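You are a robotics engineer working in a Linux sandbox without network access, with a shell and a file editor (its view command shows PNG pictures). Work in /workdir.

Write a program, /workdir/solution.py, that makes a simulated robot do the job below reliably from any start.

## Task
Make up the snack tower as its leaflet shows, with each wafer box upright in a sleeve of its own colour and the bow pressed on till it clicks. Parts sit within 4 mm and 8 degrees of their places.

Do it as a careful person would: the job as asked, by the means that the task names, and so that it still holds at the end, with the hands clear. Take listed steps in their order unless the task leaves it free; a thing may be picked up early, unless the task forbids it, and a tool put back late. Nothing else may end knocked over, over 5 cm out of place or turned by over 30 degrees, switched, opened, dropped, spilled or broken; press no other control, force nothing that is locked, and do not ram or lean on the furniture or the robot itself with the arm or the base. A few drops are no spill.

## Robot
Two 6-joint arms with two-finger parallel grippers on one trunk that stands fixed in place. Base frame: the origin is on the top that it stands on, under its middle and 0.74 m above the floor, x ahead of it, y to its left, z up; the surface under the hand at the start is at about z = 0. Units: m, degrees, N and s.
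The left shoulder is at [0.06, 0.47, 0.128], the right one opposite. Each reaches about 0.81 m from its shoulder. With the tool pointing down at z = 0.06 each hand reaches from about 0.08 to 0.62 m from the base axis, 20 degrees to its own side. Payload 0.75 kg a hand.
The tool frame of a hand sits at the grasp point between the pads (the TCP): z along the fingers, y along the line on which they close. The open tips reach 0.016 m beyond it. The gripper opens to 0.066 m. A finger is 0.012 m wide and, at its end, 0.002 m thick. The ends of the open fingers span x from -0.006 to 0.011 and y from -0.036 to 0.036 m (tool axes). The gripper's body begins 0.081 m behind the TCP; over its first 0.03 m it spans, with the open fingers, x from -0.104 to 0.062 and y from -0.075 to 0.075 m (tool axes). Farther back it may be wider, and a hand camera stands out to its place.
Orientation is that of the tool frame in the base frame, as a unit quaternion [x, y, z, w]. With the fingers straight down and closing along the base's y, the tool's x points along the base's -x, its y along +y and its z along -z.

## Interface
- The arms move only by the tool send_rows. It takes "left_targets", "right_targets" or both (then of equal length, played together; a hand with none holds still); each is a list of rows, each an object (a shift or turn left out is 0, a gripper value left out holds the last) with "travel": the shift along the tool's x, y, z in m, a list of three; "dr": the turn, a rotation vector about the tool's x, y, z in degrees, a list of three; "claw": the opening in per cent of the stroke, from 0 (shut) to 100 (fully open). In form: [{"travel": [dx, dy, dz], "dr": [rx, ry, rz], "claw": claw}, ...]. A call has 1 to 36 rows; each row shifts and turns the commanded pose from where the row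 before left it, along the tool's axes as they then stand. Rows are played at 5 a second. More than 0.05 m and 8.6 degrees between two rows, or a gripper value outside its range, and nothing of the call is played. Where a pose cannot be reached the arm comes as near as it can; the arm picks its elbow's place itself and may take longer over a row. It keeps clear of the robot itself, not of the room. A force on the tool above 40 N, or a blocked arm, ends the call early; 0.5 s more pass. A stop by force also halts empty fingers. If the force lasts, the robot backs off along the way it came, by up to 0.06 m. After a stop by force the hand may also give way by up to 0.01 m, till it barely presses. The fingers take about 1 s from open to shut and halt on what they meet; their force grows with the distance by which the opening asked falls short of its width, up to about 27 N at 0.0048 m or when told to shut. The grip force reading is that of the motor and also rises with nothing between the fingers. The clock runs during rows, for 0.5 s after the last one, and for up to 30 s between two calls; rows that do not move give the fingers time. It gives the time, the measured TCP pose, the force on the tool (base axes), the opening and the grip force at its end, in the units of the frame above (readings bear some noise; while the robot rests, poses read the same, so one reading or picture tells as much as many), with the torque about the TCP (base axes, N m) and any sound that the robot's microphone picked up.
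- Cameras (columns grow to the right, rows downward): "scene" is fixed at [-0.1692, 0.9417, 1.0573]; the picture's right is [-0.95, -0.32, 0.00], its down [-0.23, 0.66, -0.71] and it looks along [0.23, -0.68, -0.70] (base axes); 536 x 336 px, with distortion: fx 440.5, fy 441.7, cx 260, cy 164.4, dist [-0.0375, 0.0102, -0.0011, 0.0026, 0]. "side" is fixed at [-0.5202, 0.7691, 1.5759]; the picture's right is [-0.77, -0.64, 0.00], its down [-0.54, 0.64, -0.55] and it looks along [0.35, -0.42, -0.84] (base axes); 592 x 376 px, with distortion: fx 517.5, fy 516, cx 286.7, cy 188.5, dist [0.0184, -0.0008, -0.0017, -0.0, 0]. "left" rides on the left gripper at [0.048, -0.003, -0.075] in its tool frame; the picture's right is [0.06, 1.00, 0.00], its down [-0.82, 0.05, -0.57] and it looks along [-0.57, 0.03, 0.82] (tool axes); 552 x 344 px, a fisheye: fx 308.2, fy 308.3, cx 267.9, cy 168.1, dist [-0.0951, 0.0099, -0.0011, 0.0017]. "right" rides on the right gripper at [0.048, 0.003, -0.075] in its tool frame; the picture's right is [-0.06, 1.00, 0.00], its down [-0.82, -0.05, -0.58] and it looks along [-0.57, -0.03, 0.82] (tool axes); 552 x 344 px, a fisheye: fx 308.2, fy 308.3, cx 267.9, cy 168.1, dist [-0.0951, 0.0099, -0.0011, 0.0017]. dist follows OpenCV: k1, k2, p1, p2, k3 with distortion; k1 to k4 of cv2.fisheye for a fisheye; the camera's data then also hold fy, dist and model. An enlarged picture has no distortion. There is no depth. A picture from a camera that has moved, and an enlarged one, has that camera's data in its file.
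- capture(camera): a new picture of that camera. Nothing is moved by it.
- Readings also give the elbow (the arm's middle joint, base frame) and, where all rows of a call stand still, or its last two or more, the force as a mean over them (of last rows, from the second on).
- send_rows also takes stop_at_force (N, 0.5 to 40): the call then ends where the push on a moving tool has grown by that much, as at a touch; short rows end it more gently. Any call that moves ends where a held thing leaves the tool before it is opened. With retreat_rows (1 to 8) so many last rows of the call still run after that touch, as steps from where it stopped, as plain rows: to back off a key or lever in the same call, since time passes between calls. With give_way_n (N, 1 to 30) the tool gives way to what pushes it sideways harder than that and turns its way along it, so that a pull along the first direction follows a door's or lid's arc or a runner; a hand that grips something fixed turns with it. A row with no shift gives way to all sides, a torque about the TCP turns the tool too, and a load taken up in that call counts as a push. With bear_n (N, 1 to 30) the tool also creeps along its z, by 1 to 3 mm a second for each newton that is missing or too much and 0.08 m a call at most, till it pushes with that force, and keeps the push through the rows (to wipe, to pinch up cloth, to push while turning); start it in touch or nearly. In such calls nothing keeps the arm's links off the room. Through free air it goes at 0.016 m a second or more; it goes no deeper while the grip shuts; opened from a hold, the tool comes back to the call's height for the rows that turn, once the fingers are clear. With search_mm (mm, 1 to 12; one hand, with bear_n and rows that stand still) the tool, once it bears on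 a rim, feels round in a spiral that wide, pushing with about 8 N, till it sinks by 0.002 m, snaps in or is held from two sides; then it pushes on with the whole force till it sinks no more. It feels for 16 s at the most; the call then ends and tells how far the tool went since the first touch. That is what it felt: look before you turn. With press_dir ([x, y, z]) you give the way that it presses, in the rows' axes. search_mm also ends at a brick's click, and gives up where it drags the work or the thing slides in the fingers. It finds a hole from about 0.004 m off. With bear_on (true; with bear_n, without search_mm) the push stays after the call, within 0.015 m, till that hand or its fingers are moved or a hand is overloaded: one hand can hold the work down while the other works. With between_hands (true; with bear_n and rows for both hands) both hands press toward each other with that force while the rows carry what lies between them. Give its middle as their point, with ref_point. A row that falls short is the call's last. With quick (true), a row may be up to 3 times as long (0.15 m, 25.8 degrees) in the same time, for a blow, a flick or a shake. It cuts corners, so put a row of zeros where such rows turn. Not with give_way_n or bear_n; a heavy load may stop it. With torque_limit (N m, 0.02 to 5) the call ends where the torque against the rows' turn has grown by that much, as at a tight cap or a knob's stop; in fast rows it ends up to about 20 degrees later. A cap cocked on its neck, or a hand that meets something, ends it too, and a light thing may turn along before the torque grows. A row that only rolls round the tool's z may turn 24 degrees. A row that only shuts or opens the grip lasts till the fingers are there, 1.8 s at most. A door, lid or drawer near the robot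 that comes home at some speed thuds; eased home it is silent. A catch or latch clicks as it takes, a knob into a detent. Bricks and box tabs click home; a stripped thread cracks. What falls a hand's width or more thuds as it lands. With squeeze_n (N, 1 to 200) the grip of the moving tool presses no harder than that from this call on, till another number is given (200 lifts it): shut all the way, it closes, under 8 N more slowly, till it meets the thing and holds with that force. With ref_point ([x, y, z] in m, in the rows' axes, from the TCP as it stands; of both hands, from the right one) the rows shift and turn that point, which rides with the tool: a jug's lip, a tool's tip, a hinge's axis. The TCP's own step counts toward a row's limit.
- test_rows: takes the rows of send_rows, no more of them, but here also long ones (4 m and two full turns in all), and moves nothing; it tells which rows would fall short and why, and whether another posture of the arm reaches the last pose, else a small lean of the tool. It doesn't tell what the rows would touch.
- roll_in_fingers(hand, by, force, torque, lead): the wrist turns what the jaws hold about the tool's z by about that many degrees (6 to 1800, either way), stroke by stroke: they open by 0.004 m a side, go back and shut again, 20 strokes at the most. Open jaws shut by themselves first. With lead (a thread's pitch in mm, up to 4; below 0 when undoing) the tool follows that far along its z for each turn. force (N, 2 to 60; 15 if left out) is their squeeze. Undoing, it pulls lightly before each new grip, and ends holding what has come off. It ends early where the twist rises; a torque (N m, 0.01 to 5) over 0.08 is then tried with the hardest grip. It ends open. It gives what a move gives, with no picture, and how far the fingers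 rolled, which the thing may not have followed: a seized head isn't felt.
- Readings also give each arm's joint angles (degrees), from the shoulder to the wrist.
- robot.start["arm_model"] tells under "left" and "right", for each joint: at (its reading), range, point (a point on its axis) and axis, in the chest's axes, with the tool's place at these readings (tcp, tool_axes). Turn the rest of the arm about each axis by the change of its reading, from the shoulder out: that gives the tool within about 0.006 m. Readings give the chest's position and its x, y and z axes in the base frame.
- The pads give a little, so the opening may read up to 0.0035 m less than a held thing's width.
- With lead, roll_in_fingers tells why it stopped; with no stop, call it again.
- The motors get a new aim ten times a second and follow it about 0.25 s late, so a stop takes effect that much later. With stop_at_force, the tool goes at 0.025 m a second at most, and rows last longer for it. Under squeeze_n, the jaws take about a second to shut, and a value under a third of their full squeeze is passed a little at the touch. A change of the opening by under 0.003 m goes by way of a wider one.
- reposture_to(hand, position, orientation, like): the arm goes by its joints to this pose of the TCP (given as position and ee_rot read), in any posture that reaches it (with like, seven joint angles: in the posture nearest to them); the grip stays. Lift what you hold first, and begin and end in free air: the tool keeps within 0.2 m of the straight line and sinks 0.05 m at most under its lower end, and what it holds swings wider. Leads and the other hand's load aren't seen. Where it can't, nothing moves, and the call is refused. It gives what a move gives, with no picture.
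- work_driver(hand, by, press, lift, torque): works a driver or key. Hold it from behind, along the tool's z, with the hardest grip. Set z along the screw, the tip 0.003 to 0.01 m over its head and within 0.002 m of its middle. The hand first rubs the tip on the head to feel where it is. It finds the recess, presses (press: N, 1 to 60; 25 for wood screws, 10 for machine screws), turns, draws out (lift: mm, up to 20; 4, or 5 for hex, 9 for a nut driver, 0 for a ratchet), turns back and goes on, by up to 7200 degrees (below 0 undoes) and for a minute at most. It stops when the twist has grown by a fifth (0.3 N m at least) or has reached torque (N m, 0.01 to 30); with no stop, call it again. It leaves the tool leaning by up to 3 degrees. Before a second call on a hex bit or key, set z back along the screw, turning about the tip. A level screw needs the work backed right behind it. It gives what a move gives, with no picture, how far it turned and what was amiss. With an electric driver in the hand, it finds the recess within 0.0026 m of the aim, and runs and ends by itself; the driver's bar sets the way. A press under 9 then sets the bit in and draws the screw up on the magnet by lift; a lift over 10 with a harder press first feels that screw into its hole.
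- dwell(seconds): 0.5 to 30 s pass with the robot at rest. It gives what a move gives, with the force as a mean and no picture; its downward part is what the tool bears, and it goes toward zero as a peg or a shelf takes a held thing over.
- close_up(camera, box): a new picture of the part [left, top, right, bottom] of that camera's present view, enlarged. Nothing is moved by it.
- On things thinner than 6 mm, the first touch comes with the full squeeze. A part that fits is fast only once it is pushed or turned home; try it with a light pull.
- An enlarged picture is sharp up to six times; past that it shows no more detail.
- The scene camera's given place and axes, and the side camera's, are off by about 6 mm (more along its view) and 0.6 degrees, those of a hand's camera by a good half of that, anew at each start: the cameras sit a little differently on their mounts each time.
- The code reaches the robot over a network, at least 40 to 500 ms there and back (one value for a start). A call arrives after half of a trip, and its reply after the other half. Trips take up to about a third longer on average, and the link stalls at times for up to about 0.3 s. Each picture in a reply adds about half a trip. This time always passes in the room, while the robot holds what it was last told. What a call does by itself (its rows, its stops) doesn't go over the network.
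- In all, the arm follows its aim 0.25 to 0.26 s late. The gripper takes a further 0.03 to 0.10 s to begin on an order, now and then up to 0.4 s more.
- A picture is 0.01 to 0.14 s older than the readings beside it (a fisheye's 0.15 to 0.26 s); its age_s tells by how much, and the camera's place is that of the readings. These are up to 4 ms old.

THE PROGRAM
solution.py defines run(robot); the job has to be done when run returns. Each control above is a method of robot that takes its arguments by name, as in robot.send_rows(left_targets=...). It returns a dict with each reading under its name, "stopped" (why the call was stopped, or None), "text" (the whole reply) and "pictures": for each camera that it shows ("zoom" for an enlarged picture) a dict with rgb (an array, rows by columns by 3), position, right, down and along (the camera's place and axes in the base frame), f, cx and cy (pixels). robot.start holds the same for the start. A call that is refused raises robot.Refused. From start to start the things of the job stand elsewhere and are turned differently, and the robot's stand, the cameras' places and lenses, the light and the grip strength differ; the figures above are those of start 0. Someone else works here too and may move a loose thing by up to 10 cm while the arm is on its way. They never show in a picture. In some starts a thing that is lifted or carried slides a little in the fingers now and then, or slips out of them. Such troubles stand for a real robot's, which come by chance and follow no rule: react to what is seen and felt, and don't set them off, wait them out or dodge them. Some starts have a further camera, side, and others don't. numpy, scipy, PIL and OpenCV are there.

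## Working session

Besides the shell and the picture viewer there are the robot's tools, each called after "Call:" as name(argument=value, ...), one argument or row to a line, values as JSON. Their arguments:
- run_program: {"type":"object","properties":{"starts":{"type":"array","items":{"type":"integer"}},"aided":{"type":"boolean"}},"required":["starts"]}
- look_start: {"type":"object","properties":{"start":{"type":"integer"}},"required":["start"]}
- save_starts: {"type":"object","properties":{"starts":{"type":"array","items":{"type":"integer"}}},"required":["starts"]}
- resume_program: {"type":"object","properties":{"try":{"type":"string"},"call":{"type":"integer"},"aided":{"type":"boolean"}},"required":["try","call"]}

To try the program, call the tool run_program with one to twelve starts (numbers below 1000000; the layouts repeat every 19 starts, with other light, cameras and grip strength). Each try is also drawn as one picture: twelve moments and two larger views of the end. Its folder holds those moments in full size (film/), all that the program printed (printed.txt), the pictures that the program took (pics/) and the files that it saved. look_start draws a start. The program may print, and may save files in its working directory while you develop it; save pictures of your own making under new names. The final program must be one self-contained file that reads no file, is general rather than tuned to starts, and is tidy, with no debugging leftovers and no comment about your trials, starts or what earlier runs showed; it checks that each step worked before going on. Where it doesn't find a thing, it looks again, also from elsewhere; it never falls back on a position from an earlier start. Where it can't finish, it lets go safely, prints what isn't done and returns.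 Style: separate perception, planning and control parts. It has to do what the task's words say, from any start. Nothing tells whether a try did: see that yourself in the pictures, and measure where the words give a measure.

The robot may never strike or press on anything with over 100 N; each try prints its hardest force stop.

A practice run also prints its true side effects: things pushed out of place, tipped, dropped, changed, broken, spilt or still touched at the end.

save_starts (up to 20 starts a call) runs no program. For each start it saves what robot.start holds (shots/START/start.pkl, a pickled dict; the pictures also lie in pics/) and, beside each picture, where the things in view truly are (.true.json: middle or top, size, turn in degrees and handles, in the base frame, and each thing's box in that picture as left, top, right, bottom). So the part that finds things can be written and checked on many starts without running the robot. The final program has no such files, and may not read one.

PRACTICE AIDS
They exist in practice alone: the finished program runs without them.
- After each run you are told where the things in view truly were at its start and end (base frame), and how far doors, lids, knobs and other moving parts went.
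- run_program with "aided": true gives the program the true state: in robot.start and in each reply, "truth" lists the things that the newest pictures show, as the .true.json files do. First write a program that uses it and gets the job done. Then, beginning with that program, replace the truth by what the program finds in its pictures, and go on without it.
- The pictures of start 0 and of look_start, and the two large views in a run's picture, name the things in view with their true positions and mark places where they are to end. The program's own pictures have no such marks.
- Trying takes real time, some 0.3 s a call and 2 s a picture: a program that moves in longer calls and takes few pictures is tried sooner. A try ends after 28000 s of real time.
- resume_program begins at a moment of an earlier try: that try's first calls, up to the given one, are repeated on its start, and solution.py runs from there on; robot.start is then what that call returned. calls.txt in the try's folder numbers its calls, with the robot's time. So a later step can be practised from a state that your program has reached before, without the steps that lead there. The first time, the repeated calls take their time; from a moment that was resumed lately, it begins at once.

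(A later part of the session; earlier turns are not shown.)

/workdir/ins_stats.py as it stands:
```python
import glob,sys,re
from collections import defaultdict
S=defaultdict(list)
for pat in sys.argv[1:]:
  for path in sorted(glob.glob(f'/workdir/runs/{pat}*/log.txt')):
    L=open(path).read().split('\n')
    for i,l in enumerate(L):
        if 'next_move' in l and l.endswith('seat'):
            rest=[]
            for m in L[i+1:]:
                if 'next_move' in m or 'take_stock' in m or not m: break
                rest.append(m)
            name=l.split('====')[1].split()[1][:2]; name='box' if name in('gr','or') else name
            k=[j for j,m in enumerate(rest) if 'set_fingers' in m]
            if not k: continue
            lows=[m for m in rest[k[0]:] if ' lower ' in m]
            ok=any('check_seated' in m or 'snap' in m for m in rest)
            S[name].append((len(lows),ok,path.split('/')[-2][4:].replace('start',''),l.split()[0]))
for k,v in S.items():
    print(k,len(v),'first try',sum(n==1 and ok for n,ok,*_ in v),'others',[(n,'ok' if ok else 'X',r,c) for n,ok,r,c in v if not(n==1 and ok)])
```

```bash
cd /workdir && for d in runs/035_*; do echo "== $d"; grep -E "PRINT|STOP|REFUSED|END|Traceback|thud|can_follow" $d/log.txt | sed -E 's/hand would fall short: row ([0-9]+)[0-9, ]*/\1../; s/the arm would meet the robot.s//; s/no clear posture.*/NCP/' | cut -c1-150; done; python3 ins_stats.py 035
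```

```text
== runs/035_start146
#191 t255 c18 can_follow left 28..(row 28:  body; short by 0.005 m and 3.0 degrees; NCP
#192 t255 c18 can_follow left 24..(row 24:  body; short by 0.01 m and 0.0 degrees; NCP
#193 t255 c18 can_follow left 26..(row 26:  body; short by 0.004 m and 0.0 degrees; NCP
#194 t255 c18 can_follow left 21..(row 21:  body; short by 0.037 m and 1.0 degrees; NCP
#194 t255 c18 bar PRINT barred w16
#194 t255 c18 Traceback (most recent call last):
    job.work(); job.leave(); R.note('END',''.join('01'[int(s.filled)] for s in job.world.seats),'rss',__import__('resource').getrusage(0).ru_maxrss//1
== runs/035_start153
#303 t443 c32 STOP short ft hand out of reach, approached as far as the arm can: row 1 (row 1:  body; short by 0.004 m and 0.0 degrees)
#304 t444 c32 STOP short ft hand out of reach, approached as far as the arm can: row 1 (row 1:  body; short by 0.004 m and 0.0 degrees)
#305 t445 c32 STOP short ft hand out of reach, approached as far as the arm can: row 1 (row 1:  body; short by 0.004 m and 0.0 degrees)
#306 t446 c32 STOP short ft hand out of reach, approached as far as the arm can: row 1 (row 1:  body; short by 0.004 m and 0.0 degrees)
#861 t1172 c61 END 111111111111 rss 307
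== runs/035_start155
#817 t1145 c53 END 111111111111 rss 311
== runs/035_start159
#827 t1158 c53 END 111111111111 rss 305
== runs/035_start160
#357 t535 c24 PRINT Trying again: the orange box does not show where it was. 
#812 t1178 c53 END 111111111111 rss 305
== runs/035_start162
#205 t342 c17 PRINT Trying again: the orange box slid in the fingers. 
#385 t625 c26 STOP send_rows stopped in row 8 (left hand): the held thing left the tool; the commanded pose is now the measured one
#385 t625 c26 PRINT Trying again: the left arm stopped: stopped in row 8 (left hand): the held thing left the tool; the commanded pose is now the meas
#705 t1123 c49 PRINT Trying again: the tube does not show where it was. 
#955 t1535 c75 END 111111111111 rss 312
== runs/035_start163
#796 t1089 c51 END 111111111111 rss 299
== runs/035_start165
#184 t285 c17 can_follow left 20..(row 20:  body; short by 0.021 m and 5.0 degrees; NCP
#185 t285 c18 can_follow left 27..(row 27:  body; short by 0.008 m and 0.0 degrees; NCP
#186 t285 c18 can_follow left 22..(row 22:  body; short by 0.007 m and 0.0 degrees; NCP
#187 t285 c18 can_follow left 25..(row 25:  body; short by 0.033 m and 5.0 degrees; NCP
#187 t285 c18 bar PRINT barred w16
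#187 t285 c18 Traceback (most recent call last):
    job.work(); job.leave(); R.note('END',''.join('01'[int(s.filled)] for s in job.world.seats),'rss',__import__('resource').getrusage(0).ru_maxrss//1
== runs/035_start166
#698 t1023 c46 END 111111111111 rss 305
== runs/035_start168
#86 t148 c6 PRINT Trying again: the right camera does not find the tower base. 
#468 t710 c30 PRINT Trying again: the upper tier does not show where it was. 
#712 t1065 c56 PRINT Trying again: the right arm finds no free way. 
#950 t1441 c77 END 111111111111 rss 296
box 53 first try 50 others [(4, 'ok', '155', '#322'), (4, 'ok', '159', '#371'), (1, 'X', '162', '#183')]
up 8 first try 7 others [(2, 'ok', '159', '#483')]
bo 8 first try 8 others []
tu 33 first try 32 others [(1, 'X', '168', '#683')]
```

```bash
cd /workdir; tail -40 runs/035_start146/log.txt; cat exp/main.py
```

```text
#147 t209 c16 confirm gr[25.3 180.1 47.5] True q0.73 n62 [2.7 1.8 -3.0 0.5 -0.0 -0.0]
#152 t214 c16 lower left -0.8 n3 F[-0.4 -0.8 3.5] op60.0 end [-0.2 2.0]
#155 t218 c16 set_fingers 0.0 -> 42.9 F9.9
#157 t219 c16 find_held q0.85 n44 [-4.2 -0.1 -1.8 -0.1 -0.2 0.1] from [-3.1 0.0 -1.9 0.0 -0.6 0.0]
#160 t225 c16 sight_host q0.78 n199 [2.6 0.1 -1.7 -0.0 -0.3 -0.2]
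#160 t225 c17 find_held q0.62 n44 [-3.6 -0.1 -2.6 -0.2 -0.7 0.2] from [-4.2 -0.1 -1.8 -0.1 -0.2 0.1]
#163 t227 c17 sight_host q0.75 n135 [0.5 1.1 0.9 -0.2 -0.2 0.2]
#163 t227 c17 find_held q0.85 n21 [-3.5 -0.0 -2.8 -0.2 -1.2 0.2] from [-3.6 -0.1 -2.6 -0.2 -0.7 0.2]
#164 t228 c17 settle [2.0 -0.7 -2.2]
#185 t249 c17 lower left -1.4 n21 F[1.7 -2.9 13.1] op43.0 rim26 12:2.1 6:3.9 6:3.4 6:1.9 6:1.6 5:1.3 5:0.5 5:1.3 4:0.7 -1:0.9 -4:0.7 -5:0.7 -9:0.6 -12:0.9 -14:0.8 -15:0.7 -17:1.2 -21:0.8 -24:1.0 -26:1.5 -26:1.6 -27:2.0
#186 t249 c17 find_held q0.80 n12 [-3.3 -0.0 -3.8 -0.2 -1.3 0.2] from [-3.5 -0.0 -2.8 -0.2 -1.2 0.2]
#189 t253 c17 sight_host q0.81 n119 [-0.1 -0.4 -0.1 -0.4 0.1 -0.1]
#189 t253 c17 check_seated q0.68 n35 miss [-0.3 -1.1 -1.7] 
#189 t253 c17 next_move ==== left gr[-56.0 127.6 47.5] w16 lean4 cost0.9 -> [273.9 70.1 64.7] seat
#191 t255 c18 can_follow left hand would fall short: row 28, 29 (row 28: the arm would meet the robot's body; short by 0.005 m and 3.0 degrees; no clear posture reaches the last pose from here; it does with the tool turned by [-2.0, -15.0, -1.0] degrees a
#192 t255 c18 can_follow left hand would fall short: row 24, 25 (row 24: the arm would meet the robot's body; short by 0.01 m and 0.0 degrees; no clear posture reaches the last pose from here; it does with the tool turned by [-2.0, -15.0, -1.0] degrees ab
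#193 t255 c18 can_follow left hand would fall short: row 26, 27 (row 26: the arm would meet the robot's body; short by 0.004 m and 0.0 degrees; no clear posture reaches the last pose from here; it does with the tool turned by [-2.0, -15.0, -1.0] degrees a
#194 t255 c18 can_follow left hand would fall short: row 21 (row 21: the arm would meet the robot's body; short by 0.037 m and 1.0 degrees; no clear posture reaches the last pose from here; it does with the tool turned by [-2.0, -15.0, -1.0] degrees about
#194 t255 c18 bar PRINT barred w16
#194 t255 c18 Traceback (most recent call last):
  File "solution.py", line 2521, in run
    job.work(); job.leave(); R.note('END',''.join('01'[int(s.filled)] for s in job.world.seats),'rss',__import__('resource').getrusage(0).ru_maxrss//1024)
    ~~~~~~~~^^
  File "solution.py", line 2391, in work
    self.step()
    ~~~~~~~~~^^
  File "solution.py", line 2373, in step
    move, seat = self.next_move(self.world.open_seats)
                 ~~~~~~~~~~~~~~^^^^^^^^^^^^^^^^^^^^^^^
  File "solution.py", line 2462, in g
    if before: before(*a,**k)
               ~~~~~~^^^^^^^^
  File "solution.py", line 2510, in <lambda>
    wrap(Job,'next_move',lambda r,j,s:'==== %s %s w%.0f lean%.0f cost%.1f -> %s %s'%(r[0].side,desc(r[0].thing),r[0].grip.width*1e3,np.arctan2(r[0].grip.tool[2,0],-r[0].grip.tool[2,2])/DEG,r[0].cost,f1(r[0].goal[:3,3]*1e3),'seat' if r[1] else 'ground'),lambda j,s:dump_state(j,'state_%d.pkl'%R.n0))
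                                                                                                                                                                                                                                                                        ~~~~~~~~~~^^^^^^^^^^^^^^^^^^^^^^^
  File "solution.py", line 2447, in dump_state
    P(open(name,'wb')).dump(job)
    ~~~~~~~~~~~~~~~~~~~~~~~^^^^^
_pickle.PicklingError: Can't pickle <class '<run_path>.Grip'>: import of module '<run_path>' failed


import sys, pickle, time, traceback, io, os, builtins
MM=np.r_[[1e3]*3,[1/DEG]*3]
SHAPES={s.name:s for s in(BASE,PEG,TIER,BOW,TUBE,GREEN_BOX,ORANGE_BOX,BOARD,LEAFLET)}
class Recorder:
    def __init__(self, robot):
        self.robot=robot; self.start=robot.start; self.Refused=robot.Refused; self.calls=[]; self.f=open('log.txt','w',buffering=1); self.truth=robot.start.get('truth'); self.n0=0; self.store=open('calls.pkl','wb'); pickle.dump(self.start,self.store); self.t=0
    def note(self,*a): builtins.print('#%d t%.0f c%.0f'%(self.n0,self.t,time.process_time()),*a,file=self.f)
    def __getattr__(self,name):
        def call(**k):
            try: r=getattr(self.robot,name)(**k)
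            except self.robot.Refused as e: self.note('REFUSED',name,e); raise
            self.n0+=1; pickle.dump((self.n0,name,k,r),self.store); self.store.flush(); self.t=r.get('time_s',self.t); self.last=r
            if r.get('truth'): self.truth=r['truth']
            if name=='send_rows' and 'out of reach' in r['text']: self.note('STOP short',[l for l in r['text'].split('\n') if 'out of reach' in l][0][-140:])
            if r.get('stopped'): self.note('STOP',name,r['stopped'])
            for line in r.get('text','').split('\n'):
                if line.startswith('heard'): self.note('SOUND',line[:200])
            return r
        return call
def dump_state(job,name):
    class P(pickle.Pickler):
        def persistent_id(s,o):
            if isinstance(o,Shape) and SHAPES.get(o.name) is o: return ('shape',o.name)
            if isinstance(o,Recorder): return ('robot',)
            if isinstance(o,View): return ('view',{k:(v if k not in('lab','shares','evidence','glare') else None) for k,v in vars(o).items() if k!='picture'},{k:v for k,v in o.picture.items() if k!='rgb'})
            if isinstance(o,type) and globals().get(o.__name__) is o and o.__name__ in('Job','World','Thing','Seat','Arm','HandEye','Load'): return ('class',o.__name__)
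    P(open(name,'wb')).dump(job)
def load_state(name,R):
    class U(pickle.Unpickler):
        def persistent_load(s,p):
            if p[0]=='view': v=View.__new__(View); vars(v).update(p[1]); v.picture=p[2]; return v
            return SHAPES[p[1]] if p[0]=='shape' else R if p[0]=='robot' else globals()[p[1]]
    job=U(open(name,'rb')).load()
    for a in job.arms.values(): vars(a).setdefault('sounds',set()); vars(a).setdefault('upthrust',0.)
    return job
def f1(v): return '['+' '.join('%.1f'%x for x in v)+']'
def instrument(R):
    G=globals(); G['print']=lambda *a:R.note('PRINT',*a,'' if sys.exc_info()[0] in(None,Trouble,Hindrance) else traceback.format_exc())
    def wrap(owner,name,after,before=None):
        f=owner[name] if owner is G else getattr(owner,name)
        def g(*a,**k):
            if before: before(*a,**k)
            r=f(*a,**k)
            msg=after(r,*a,**k) if after else None
            if msg: R.note(name,msg)
            return r
        owner.__setitem__(name,g) if owner is G else setattr(owner,name,g)
    def nearest(p):
        if not R.truth: return ''
        t=min(R.truth,key=lambda t:norm(t['centre']-p)); return 'TRUE %s %s y%s t%s'%(t['name'],f1(np.array(t['centre'])*1e3),t.get('yaw'),t.get('tilt'))
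    desc=lambda t:'%s%s%s'%(t.shape.name[:2],f1(t.middle*1e3),'L' if t.lying else '')
    wrap(World,'take_stock',lambda r,w,v:'base %s %.1f; '%(f1(w.base.pose[:3,3]*1e3),heading(w.base.pose[:,0])/DEG)+' '.join(map(desc,w.loose))+' missing %s filled %s'%([w.missing(s) for s in GRIPS],''.join('01'[int(s.filled)] for s in w.seats)))
    om=G['open_match']; oms=[]
    def om2(*a): oms.append(om(*a)); return oms[-1]
    G['open_match']=om2
    wrap(World,'review_tower',lambda r,w,v:'%s %s'%(q(),' '.join('%.2f'%x for x in oms)),lambda *a:oms.clear())
    wrap(G,'calibrate',lambda r,h,s:[f1(x.offsets/DEG) for x in h.values()])
    wrap(G,'find_held',lambda r,s,slip,v,*a,**k:'q%.2f n%d %s from %s'%(r.quality,r.samples,f1(step_between(np.eye(4),r.pose)*MM),f1(step_between(np.eye(4),slip)*MM)))
    wrap(G,'print_balance',lambda r,*a:'%.2f'%r)
    fe=G['fit_edges']; last=[None]
    def fe2(*a,**k): last[0]=fe(*a,**k); return last[0]
    G['fit_edges']=fe2; q=lambda:'q%.2f n%d'%(last[0].quality,last[0].samples)
    rf=G['refit']; fits=[]
    def rf2(*a,**k): fits.append(rf(*a,**k)); return fits[-1]
    G['refit']=rf2
    def conf(r,t,v,*a,**k):
        f=max(fits,key=lambda f:f.quality)
        return None if len(v)>4 and (r is not None or t.middle[2]>.06) else '%s %s q%.2f n%d %s'%(desc(t),r is not None,f.quality,f.samples,f1(step_between(t.pose,f.pose)*MM))
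    wrap(G,'confirm',conf,lambda *a,**k:fits.clear())
    wrap(World,'sight_host',lambda r,w,h,*a:'%s %s'%(q(),f1(step_between(levelled(h.pose),last[0].pose)*MM)+' FAILED'*(r is None)))
    wrap(Arm,'settle',lambda r,a,goal,tip=(0,0,0),*x,**k:norm((apply(a.tool,tip)-apply(goal,tip))[:2])>.0021 and f1((apply(a.tool,tip)-apply(goal,tip))*1e3))
    tr=[]
    wrap(Arm,'aim_at',lambda r,a,*x:tr.append(a.tool))
    def low(r,a,goal,*x,tip=(0,0,0),rim=None,**k):
        P=np.array([apply(T,tip)-apply(goal,tip) for T in tr])*1e3; s='left %.1f n%d F%s op%.1f '%(r*1e3,len(P)-1,f1(R.last[a.side+'_ft_force']),a.opening*1e3)
        if rim is None: return s+'end '+f1(P[-1,:2])
        return s+'rim%.0f '%(rim*1e3)+' '.join('%.0f:%.1f'%(p[2]-rim*1e3,norm(p[:2])) for p in P)
    wrap(Arm,'lower',low,lambda a,*x,**k:tr.__setitem__(slice(None),[a.tool]))
    wrap(G,'find_stem',lambda r,g,slip,*a:'q%.2f n%d %s'%(r.quality,r.samples,f1(step_between(slip,r.pose)*MM)))
    wrap(Arm,'set_fingers',lambda r,a,o,**k:o==0 and '%.1f -> %.1f F%.1f'%(o*1e3,a.opening*1e3,R.last[a.side+'_grasp_force']))
    def probe(r,j,a,seat,*x,**k):
        if not R.truth or seat.shape is not TIER: return None
        j.other(a).shoot(); g={t['name']:t for t in R.truth}
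        if 'upper tier' not in g or 'tower base' not in g: return 'unseen'
        t,b=g['upper tier'],g['tower base']; m=(apply(a.tool,a.load.foot)-seat.pose[:3,3])*1e3
        return 'TRUE tier-base %s tilt %s yaw %s %s base %s | model %s q %s'%(f1((np.array(t['centre'])-b['centre'])*1e3),t.get('tilt'),t.get('yaw'),b.get('yaw'),f1(np.array(b['centre'])*1e3),f1(m),f1(a.read/DEG))
    wrap(Job,'sight_from_side',probe); wrap(Job,'goes_home',probe,lambda j,a,s,g:(lambda m:m and R.note('before',m))(probe(None,j,a,s)))
    wrap(Arm,'can_follow',lambda r,a,p:not r and R.last['text'][:230]); wrap(Move,'bar',lambda r,m:'PRINT barred w%.0f'%(m.grip.width*1e3))
    wrap(Job,'check_seated',lambda r,j,a,s:'%s miss %s %s'%(q(),f1(step_between(s.pose,last[0].pose)[:3]*1e3),nearest(Thing(s.shape,s.pose).middle)))
    wrap(Job,'next_move',lambda r,j,s:'==== %s %s w%.0f lean%.0f cost%.1f -> %s %s'%(r[0].side,desc(r[0].thing),r[0].grip.width*1e3,np.arctan2(r[0].grip.tool[2,0],-r[0].grip.tool[2,2])/DEG,r[0].cost,f1(r[0].goal[:3,3]*1e3),'seat' if r[1] else 'ground'),lambda j,s:dump_state(j,'state_%d.pkl'%R.n0))
def run(robot):
    R=Recorder(robot); instrument(R)
    try:
        if RESUME:
            job=load_state('/workdir/runs/%s/state_%d.pkl'%RESUME,R); R.n0=RESUME[1]
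        else:
            job=Job(R)
        if STEPS: job.world.steps=[job.world.steps[i] for i in STEPS]
        job.look_due=not RESUME; job.checked=False
        for T in (job.world.base.pose,job.world.tier.pose): u,_,vt=np.linalg.svd(T[:3,:3]); T[:3,:3]=u@vt
        job.work(); job.leave(); R.note('END',''.join('01'[int(s.filled)] for s in job.world.seats),'rss',__import__('resource').getrusage(0).ru_maxrss//1024)
    except Exception: R.note(traceback.format_exc())
```

```bash
cd /workdir; sed -i "s/'HandEye','Load'))/'HandEye','Load','Grip'))/; s/'Arm','HandEye','Load'):/'Arm','HandEye','Load','Grip'):/" exp/main.py; grep -n "Grip'" exp/main.py; cat build.sh; cat src/a_geometry.py src/b_kit.py src/c_robot.py
```

```text
27:            if isinstance(o,type) and globals().get(o.__name__) is o and o.__name__ in('Job','World','Thing','Seat','Arm','HandEye','Load','Grip'): return ('class',o.__name__)
#!/bin/bash
# usage: build.sh [STEPS] [RESUME]  -> solution.py (dev harness)
cd /workdir; cat src/[a-y]_*.py exp/main.py > solution.py; echo "STEPS=${1:-0}; RESUME=${2:-None}" >> solution.py; python3 -m py_compile solution.py && wc -l solution.py
"""Makes up the snack tower: the wafer boxes, the upper tier, the bow and the sweet tubes, in the leaflet's order.

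Models describe the kit and the robot. Perception calibrates the arms on the tower base, and finds the parts by
fitting the models to pictures from the hand cameras. Planning chooses grips, routes and viewpoints. Control carries
out the moves, checks each one, and looks over the table anew when one goes wrong.

Units are metres, radians and newtons; poses are 4 x 4 matrices in the base frame unless stated otherwise.
"""

import copy
import itertools
from contextlib import suppress
from dataclasses import dataclass, replace
from functools import cached_property

import cv2
import numpy as np
from scipy import ndimage
from scipy.optimize import least_squares
from scipy.sparse.csgraph import dijkstra
from scipy.spatial.distance import cdist
from scipy.spatial.transform import Rotation

# ======================================================================
# Geometry helpers
# ======================================================================

DEG = np.pi / 180
UP = np.array([0.0, 0.0, 1.0])
RANDOM = np.random.default_rng(0)


def rot_x(a):
    c, s = np.cos(a), np.sin(a)
    return np.array([[1, 0, 0], [0, c, -s], [0, s, c]])


def rot_y(a):
    c, s = np.cos(a), np.sin(a)
    return np.array([[c, 0, s], [0, 1, 0], [-s, 0, c]])


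def rot_z(a):
    c, s = np.cos(a), np.sin(a)
    return np.array([[c, -s, 0], [s, c, 0], [0, 0, 1]])


def rot_exp(vector):
    return cv2.Rodrigues(np.array(vector, float))[0]


def rot_log(R):
    return Rotation.from_matrix(R).as_rotvec()


def pose(p=(0, 0, 0), R=None):
    T = np.eye(4)
    T[:3, 3] = p
    if R is not None:
        T[:3, :3] = R
    return T


def inverse(T):
    return pose(-T[:3, :3].T @ T[:3, 3], T[:3, :3].T)


def apply(T, points):
    return np.asarray(points) @ T[:3, :3].T + T[:3, 3]


def nudged(T, step):
    """T shifted by step[:3] and turned about its own origin by step[3:], in the outer axes."""
    return pose(T[:3, 3] + step[:3], rot_exp(step[3:]) @ T[:3, :3])


def shifted(T, shift):
    return pose(T[:3, 3] + shift, T[:3, :3])


def levelled(T):
    return pose(T[:3, 3], rot_z(heading(T[:, 0])))


def step_between(A, B):
    return np.r_[B[:3, 3] - A[:3, 3], rot_log(B[:3, :3] @ A[:3, :3].T)]


def unit(v):
    v = np.asarray(v, float)
    return v / (np.linalg.norm(v, axis=-1, keepdims=True) + 1e-12)


def norm(v):
    return float(np.linalg.norm(v))


def heading(v):
    return float(np.arctan2(v[1], v[0]))


def wrapped(angle, period=2 * np.pi):
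    return (angle + period / 2) % period - period / 2


def grid(*axes):
    return np.stack(np.meshgrid(*axes, indexing="ij"), -1).reshape(-1, len(axes))


def spread_over(half, spacing):
    """Middles of equal cells that cover -half to half."""
    count = max(2, round(2 * half / spacing))
    return half * ((2 * np.arange(count) + 1) / count - 1)


def joined(pieces):
    return [np.concatenate(column) for column in zip(*pieces)]


def densified(polygon, count):
    return np.concatenate([np.linspace(a, b, count, endpoint=False) for a, b in zip(polygon, np.roll(polygon, -1, 0))])


def segment(a, b):
    """Sample points along a straight line, with its direction at each."""
    a, b = np.array(a, float), np.array(b, float)
    count = int(np.clip(norm(b - a) / 0.004, 1, 16))
    return a + np.outer((np.arange(count) + 0.5) / count, b - a), np.tile(unit(b - a), (count, 1))


def circle(radius, height):
    """Sample points along a level circle, with its direction at each."""
    a = np.linspace(0, 2 * np.pi, int(np.clip(radius / 0.0007, 12, 72)), endpoint=False)
    return np.c_[radius * np.cos(a), radius * np.sin(a), 0 * a + height], np.c_[-np.sin(a), np.cos(a), 0 * a]


# ======================================================================
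# Models: the parts of the kit
# ======================================================================

GREEN, ORANGE, PURPLE, RED, PINK, GOLD, WOOD, BLACK, GREY, ANY = range(10)


@dataclass
class Solid:
    """A block or a cylinder of one colour; with a wall it is an open sleeve or ring."""

    colour: int
    frame: np.ndarray
    half: np.ndarray
    round: bool = False
    wall: float = 0.0

    def moved(self, T):
        return replace(self, frame=T @ self.frame)

    @property
    def corners(self):
        """Points round the lower and then round the upper face."""
        a = np.linspace(0, 2 * np.pi, max(16, int(self.half[0] / 0.0015)), endpoint=False)
        ring = np.c_[np.cos(a), np.sin(a)] if self.round else [(1, 1), (-1, 1), (-1, -1), (1, -1)]
        return apply(self.frame, [(x, y, z) for z in (-1, 1) for x, y in ring] * self.half)

    def hit(self, eye, rays):
        """How far each ray runs before it meets the solid (inf where it misses)."""
        origin, rays = apply(inverse(self.frame), eye), rays @ self.frame[:3, :3] + 1e-12
        middle, spread = -origin[2] / rays[:, 2], self.half[2] / np.abs(rays[:, 2])
        enter, leave = self._crossing(origin, rays, self.half)
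        enter, leave = np.maximum(enter, middle - spread), np.minimum(leave, middle + spread)
        if self.wall:
            hole_enter, hole_leave = self._crossing(origin, rays, self.half - self.wall)
            enter = np.where((hole_enter < enter) & (enter < hole_leave), hole_leave, enter)
        return np.where((0 < enter) & (enter < leave), enter, np.inf)

    def _crossing(self, origin, rays, half):
        if self.round:
            a, b = (rays[:, :2] ** 2).sum(1), rays[:, :2] @ origin[:2]
            square = b * b - a * (origin[:2] @ origin[:2] - half[0] ** 2)
            root = np.sign(square) * np.sqrt(np.abs(square))
            return (-b - root) / a, (-b + root) / a
        middle, spread = -origin[:2] / rays[:, :2], half[:2] / np.abs(rays[:, :2])
        return (middle - spread).max(1), (middle + spread).min(1)

    def distance(self, points):
        """Signed distance of points from the solid, its hole taken as filled."""
        local = np.abs(apply(inverse(self.frame), points))
        if self.round:
            local = np.stack([np.hypot(local[..., 0], local[..., 1]), 0 * local[..., 1], local[..., 2]], -1)
        excess = local - self.half * [1, 1e3 if self.round else 1, 1]
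        return np.linalg.norm(np.maximum(excess, 0), axis=-1) + np.minimum(excess.max(-1), 0)

    def edges(self, eye):
        """Points along the edges and the outline as seen from the eye, with the edges' directions."""
        x, y, z = self.half
        levels = [(0, z), (0, -z)] + ([(self.wall, z)] if self.wall else [])
        if self.round:
            origin = apply(inverse(self.frame), eye)
            turn = np.arccos(min(0.9, x / (np.hypot(*origin[:2]) + 1e-9)))
            uprights = [(x * np.cos(a), x * np.sin(a)) for a in heading(origin) + np.array([-turn, turn])]
            pieces = [circle(x - inset, level) for inset, level in levels]
        else:
            signs = np.array([(1, 1), (-1, 1), (-1, -1), (1, -1), (1, 1)])
            uprights = signs[:4] * (x, y)
            pieces = [segment([*a * (x - inset, y - inset), level], [*b * (x - inset, y - inset), level])
                      for inset, level in levels for a, b in zip(signs, signs[1:])]
        pieces += [segment([*at, -z], [*at, z]) for at in uprights]
        points, directions = joined(pieces)
        return apply(self.frame, points), directions @ self.frame[:3, :3].T

    def patches(self):
        """Points spread over the outer faces, each with its outward normal scaled by its area."""
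        spacing = min(0.025, np.sqrt(np.prod(np.sort(self.half)[1:])) / 2.6)
        ticks = [spread_over(h, spacing) for h in self.half]
        pieces = []
        for axis, sign in itertools.product([2] if self.round else range(3), (-1, 1)):
            face = grid(*[[sign * self.half[i]] if i == axis else ticks[i] for i in range(3)])
            area = 4 * self.half.prod() / self.half[axis] / len(face)
            if self.round:
                face = face[np.hypot(face[:, 0], face[:, 1]) < self.half[0]]
            if axis < 2 or not self.wall:
                pieces.append((face, np.tile(sign * area * np.eye(3)[axis], (len(face), 1))))
        if self.round:
            angle, height = grid(np.arange(12) * 30 * DEG, ticks[2]).T
            outward = np.c_[np.cos(angle), np.sin(angle), 0 * angle]
            area = 4 * np.pi * self.half[0] * self.half[2] / len(angle)
            pieces.append((outward * self.half[0] + np.outer(height, UP), outward * area))
        points, normals = joined(pieces)
        return apply(self.frame, points), normals @ self.frame[:3, :3].T


def block(colour, size, bottom, top, at=(0, 0), yaw=0.0, wall=0.0):
    half = np.array([*size, top - bottom]) / 2
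    return Solid(colour, pose([*at, (bottom + top) / 2], rot_z(yaw)), half, False, wall)


def cylinder(colour, diameter, bottom, top, at=(0, 0), wall=0.0):
    return replace(block(colour, (diameter, diameter), bottom, top, at, wall=wall), round=True)


def cast(solids, eye, rays):
    """Distance and colour of what each ray meets first."""
    distances = np.array([solid.hit(eye, rays) for solid in solids])
    colours = np.array([solid.colour for solid in solids])[distances.argmin(0)]
    nearest = distances.min(0)
    return nearest, np.where(np.isfinite(nearest), colours, ANY)


class Shape:
    """A rigid body made of solids.

    marks are the solids whose colour gives it away, rests the orientations in which it can lie on the table,
    and period the turn about its own z after which it looks the same (0 for a round thing).
    """

    def __init__(self, name, solids, marks=None, rests=(), period=2 * np.pi):
        self.name, self.solids, self.period = name, solids, period
        self.rests, self.colour = [np.eye(3), *rests], solids[0].colour
        self.corners = np.concatenate([solid.corners for solid in solids])
        self.bottom, self.top = self.corners[:, 2].min(), self.corners[:, 2].max()
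        patches = [(*s.patches(), s.colour) for s in marks or solids]
        self.points, self.normals, self.colours = joined([(p, n, np.full(len(p), c)) for p, n, c in patches])

    def at(self, T):
        return [solid.moved(T) for solid in self.solids]

    def moved(self, T):
        """The same body, described in other axes."""
        other = copy.copy(self)
        other.solids, other.corners = self.at(T), apply(T, self.corners)
        other.points, other.normals = apply(T, self.points), self.normals @ T[:3, :3].T
        return other

    def resting(self, R, xy, ground):
        """The pose with the orientation R whose lowest point touches the ground."""
        return pose([*xy, ground - (self.corners @ R[2]).min()], R)


def around(radius, angle):
    return radius * np.cos(angle), radius * np.sin(angle)


BOARD_TOP = 0.009
DISC, SLEEVE_TOP, POST_TOP = 0.008, 0.0337, 0.1103
SLEEVES = [block((ORANGE, GREEN)[k % 2], (0.0235, 0.0518), DISC, SLEEVE_TOP, around(0.0644, a), a, 0.0027)
           for k, a in enumerate((30 + 60 * np.arange(6)) * DEG)]
POST = cylinder(PINK, 0.054, DISC, POST_TOP)
BASE = Shape("tower base", [cylinder(GOLD, 0.196, 0, DISC), POST, *SLEEVES], [POST, *SLEEVES])
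PEG = Shape("peg", [block(WOOD, (0.0196, 0.0196), POST_TOP, 0.121), block(WOOD, (0.013, 0.013), 0.121, 0.127)])

TRAY, RING_TOP, KNOB_TOP, PIN_TOP = 0.005, 0.026, 0.063, 0.073
RINGS = [cylinder(PINK, 0.0299, TRAY, RING_TOP, around(0.047, a), 0.0023) for a in (45 + 90 * np.arange(4)) * DEG]
KNOB = block(PINK, (0.0278, 0.0278), TRAY, KNOB_TOP)
TIER = Shape("upper tier", [KNOB, *RINGS, cylinder(GOLD, 0.156, 0, TRAY), cylinder(WOOD, 0.007, KNOB_TOP, PIN_TOP)],
             [KNOB, *RINGS], period=90 * DEG)

GREEN_BOX, ORANGE_BOX = (Shape(f"{name} box", [block(colour, (0.016, 0.044), -0.0475, 0.0475)], None,
                               [rot_y(90 * DEG), rot_x(90 * DEG)], np.pi)
                         for name, colour in (("green", GREEN), ("orange", ORANGE)))
TUBE = Shape("tube", [cylinder(PURPLE, 0.022, -0.038, 0.038)], None, [rot_y(90 * DEG)], 0)
STEM, LOOPS = cylinder(RED, 0.0215, 0, 0.025), cylinder(RED, 0.042, 0.021, 0.04)
BOW = Shape("bow", [cylinder(RED, 0.038, 0.025, 0.037), cylinder(RED, 0.029, 0.037, 0.046), STEM], None,
            [rot_y(70 * DEG)], 0)

PLANK = block(WOOD, (0.3, 0.64), 0, BOARD_TOP)
HOLDERS = ([block(WOOD, (0.029, 0.057), BOARD_TOP, 0.021, at, wall=0.005)
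            for at in grid([-0.089, 0, 0.089], [0.19, 0.275])]
           + [cylinder(WOOD, 0.035, BOARD_TOP, 0.021, (-0.109 + 0.032 * (k % 2), -0.152 - 0.047 * k), 0.005)
              for k in range(4)])
WALL_BEHIND = block(ANY, (0.1, 2.0), 0, 1.0, (0.442, 0))
BOARD = Shape("board", [PLANK, *HOLDERS, WALL_BEHIND], [PLANK])

CARD = pose(R=rot_y(-62 * DEG))
DRAWINGS = [solid.moved(CARD) for solid in (cylinder(GOLD, 0.104, 0, 0.0005, (0.068, -0.124)),
                                            block(ORANGE, (0.04, 0.03), 0, 0.0005, (0.046, 0.044)),
                                            block(GREEN, (0.04, 0.02), 0, 0.0005, (0.045, 0.011)))]
LEAFLET = Shape("leaflet", [block(ANY, (0.3, 0.42), -0.17, 0, (0.15, 0)).moved(CARD), DRAWINGS[0]], DRAWINGS)


# ======================================================================
# Models: the robot
# ======================================================================

SIDES = {"left": 1, "right": -1}
UPPER_ARM, FOREARM, HAND = np.hypot(0.3, 0.06), 0.3, 0.2
ELBOW_BEND = np.arctan2(0.06, 0.3)
LOWEST = np.radians([-165, -98, 30, -165, 14, -165])
HIGHEST = np.radians([165, 66, 170, 165, 120, 165])
STROKE = 0.066

# Outline of one finger as its hand's camera sees it, from the inner base round the tip (y from the pad).
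FINGER_OUTLINE = np.array([[-22.65, 6.15, -45], [-0.6, 0.1, 16], [9.7, 0.15, 16], [17.35, 19.95, -25],
                           [25, 30, -42], [22, 34, -62], [-20, 34, -66], [-24, 6, -62]]) / 1000


def shoulder(side):
    return np.array([0.06, 0.47 * SIDES[side], 0.128])


def arm_points(side, q):
    """Elbow, wrist and tool orientation at the joint angles q."""
    turned = rot_z(q[0])
    forearm = turned @ rot_y(q[1] + q[2])
    elbow = shoulder(side) + turned @ rot_y(q[1] + ELBOW_BEND)[:, 2] * UPPER_ARM
    return elbow, elbow + forearm[:, 2] * FOREARM, forearm @ rot_z(q[3]) @ rot_y(q[4]) @ rot_z(q[5])


def tool_pose(side, q):
    _, wrist, R = arm_points(side, q)
    return pose(wrist + R[:, 2] * HAND, R)


def jacobian(side, q, tip=(0, 0, 0)):
    """How a point of the tool moves with each joint."""
    at = apply(tool_pose(side, q), tip)
    return np.array([apply(tool_pose(side, q + d), tip) - at for d in 1e-5 * np.eye(6)]).T / 1e-5


def joints_for(side, T):
    """Joint angles for a tool pose, elbow up; a pose out of reach gives the stretched arm."""
    wrist = T[:3, 3] - T[:3, 2] * HAND - shoulder(side)
    bend = np.arccos(np.clip((wrist @ wrist - UPPER_ARM ** 2 - FOREARM ** 2) / (2 * UPPER_ARM * FOREARM), -1, 1))
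    lean = (np.arctan2(np.hypot(*wrist[:2]), wrist[2])
            - np.arctan2(FOREARM * np.sin(bend), UPPER_ARM + FOREARM * np.cos(bend)))
    M = (rot_z(heading(wrist)) @ rot_y(lean + bend)).T @ T[:3, :3]
    return np.array([heading(wrist), lean - ELBOW_BEND, bend + ELBOW_BEND, np.arctan2(M[1, 2], M[0, 2]),
                     np.arccos(np.clip(M[2, 2], -1, 1)), np.arctan2(M[2, 1], -M[2, 0])])


def within_limits(q):
    return bool(np.all((LOWEST < q) & (q < HIGHEST)))


def pointing_down(yaw=0.0, tilt=0.0):
    """Fingers down and the camera looking along yaw; a negative tilt swings the fingertips that way."""
    return rot_z(yaw) @ np.diag([-1.0, 1.0, -1.0]) @ rot_y(tilt)


def finger_outlines(opening):
    return [(FINGER_OUTLINE + [0, opening / 2, 0]) * [1, sign, 1] for sign in (1, -1)]


def finger_points(opening):
    """Points on the outside of both fingers."""
    z = np.array([16, 10, 3, -5, -14, -24, -35, -45, -60])
    far, near = np.maximum(-0.6 - 0.361 * (16 - z), -24), 9.7 + 0.186 * (16 - z)
    thickness = np.interp(-z, [-16, 3, 25, 45], [2, 12, 20, 30])
    one = np.concatenate([np.c_[far + u * (near - far), v * thickness, z] for u, v in grid([0, 0.5, 1], [0, 1])]) / 1000
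    return np.concatenate([(one + [0, opening / 2, 0]) * [1, sign, 1] for sign in (1, -1)])


def spanning(x, y, z):
    """A black block from its extents in millimetres."""
    low, high = np.array([x, y, z]).T / 1000
    return Solid(BLACK, pose((low + high) / 2), (high - low) / 2)


def lattice(solid, spacing):
    """Points all over the surface of a block."""
    points = grid(*[np.linspace(-1, 1, int(2 * half / spacing) + 2) for half in solid.half])
    return apply(solid.frame, points[np.abs(points).max(1) == 1] * solid.half)


HAND_BLOCKS = [spanning((-20, 18), (-75, 75), (-88, -64)), spanning((-39, 62), (-23, 23), (-92, -69)),
               spanning((-113, -39), (-23, 23), (-134, -92)), spanning((-39, 25), (-35, 35), (-230, -90))]
HAND_POINTS = np.concatenate([lattice(solid, 0.028) for solid in HAND_BLOCKS])
ROBOT_STAND = [cylinder(BLACK, 0.108, 0, 0.07), cylinder(BLACK, 0.05, 0, 0.8)] + [
    cylinder(BLACK, diameter, 0, height, shoulder(side)[:2])
    for side in SIDES for diameter, height in ((0.2, 0.015), (0.12, 0.16))]
# The space round an arm's foot that the robot will not let its hand enter: the radius every 15 degrees, and the height.
FOOT_RADII, FOOT_HEIGHT = np.array([111, 116, 122, 119, 114, 105, 114, 120, 123]) / 1000, 0.09


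def foot_gap(side, points):
    """The room between some points and that space; since nothing solid is there, an overlap counts for less."""
    x, y, z = (points - shoulder(side) * [1, 1, 0]).T
    radii = np.interp(np.abs(np.arctan2(y, x)) / (15 * DEG), np.arange(len(FOOT_RADII)), FOOT_RADII)
    gap = np.maximum(np.hypot(x, y) - radii, z - FOOT_HEIGHT).min()
    return max(gap, 0.4 * gap)


def arm_solids(side, q, opening):
    """The hand, the fingers and the forearm as obstacles."""
    pad, elbow = 1000 * opening / 2, arm_points(side, q)[0]
    fingers = [spanning((-12, 16), across, (-64, 16)) for across in ((pad, pad + 16), (-pad - 16, -pad))]
    forearm = cylinder(BLACK, 0.08, 0, FOREARM).moved(pose(elbow, rot_z(q[0]) @ rot_y(q[1] + q[2])))
    return [solid.moved(tool_pose(side, q)) for solid in HAND_BLOCKS + fingers] + [forearm]
```

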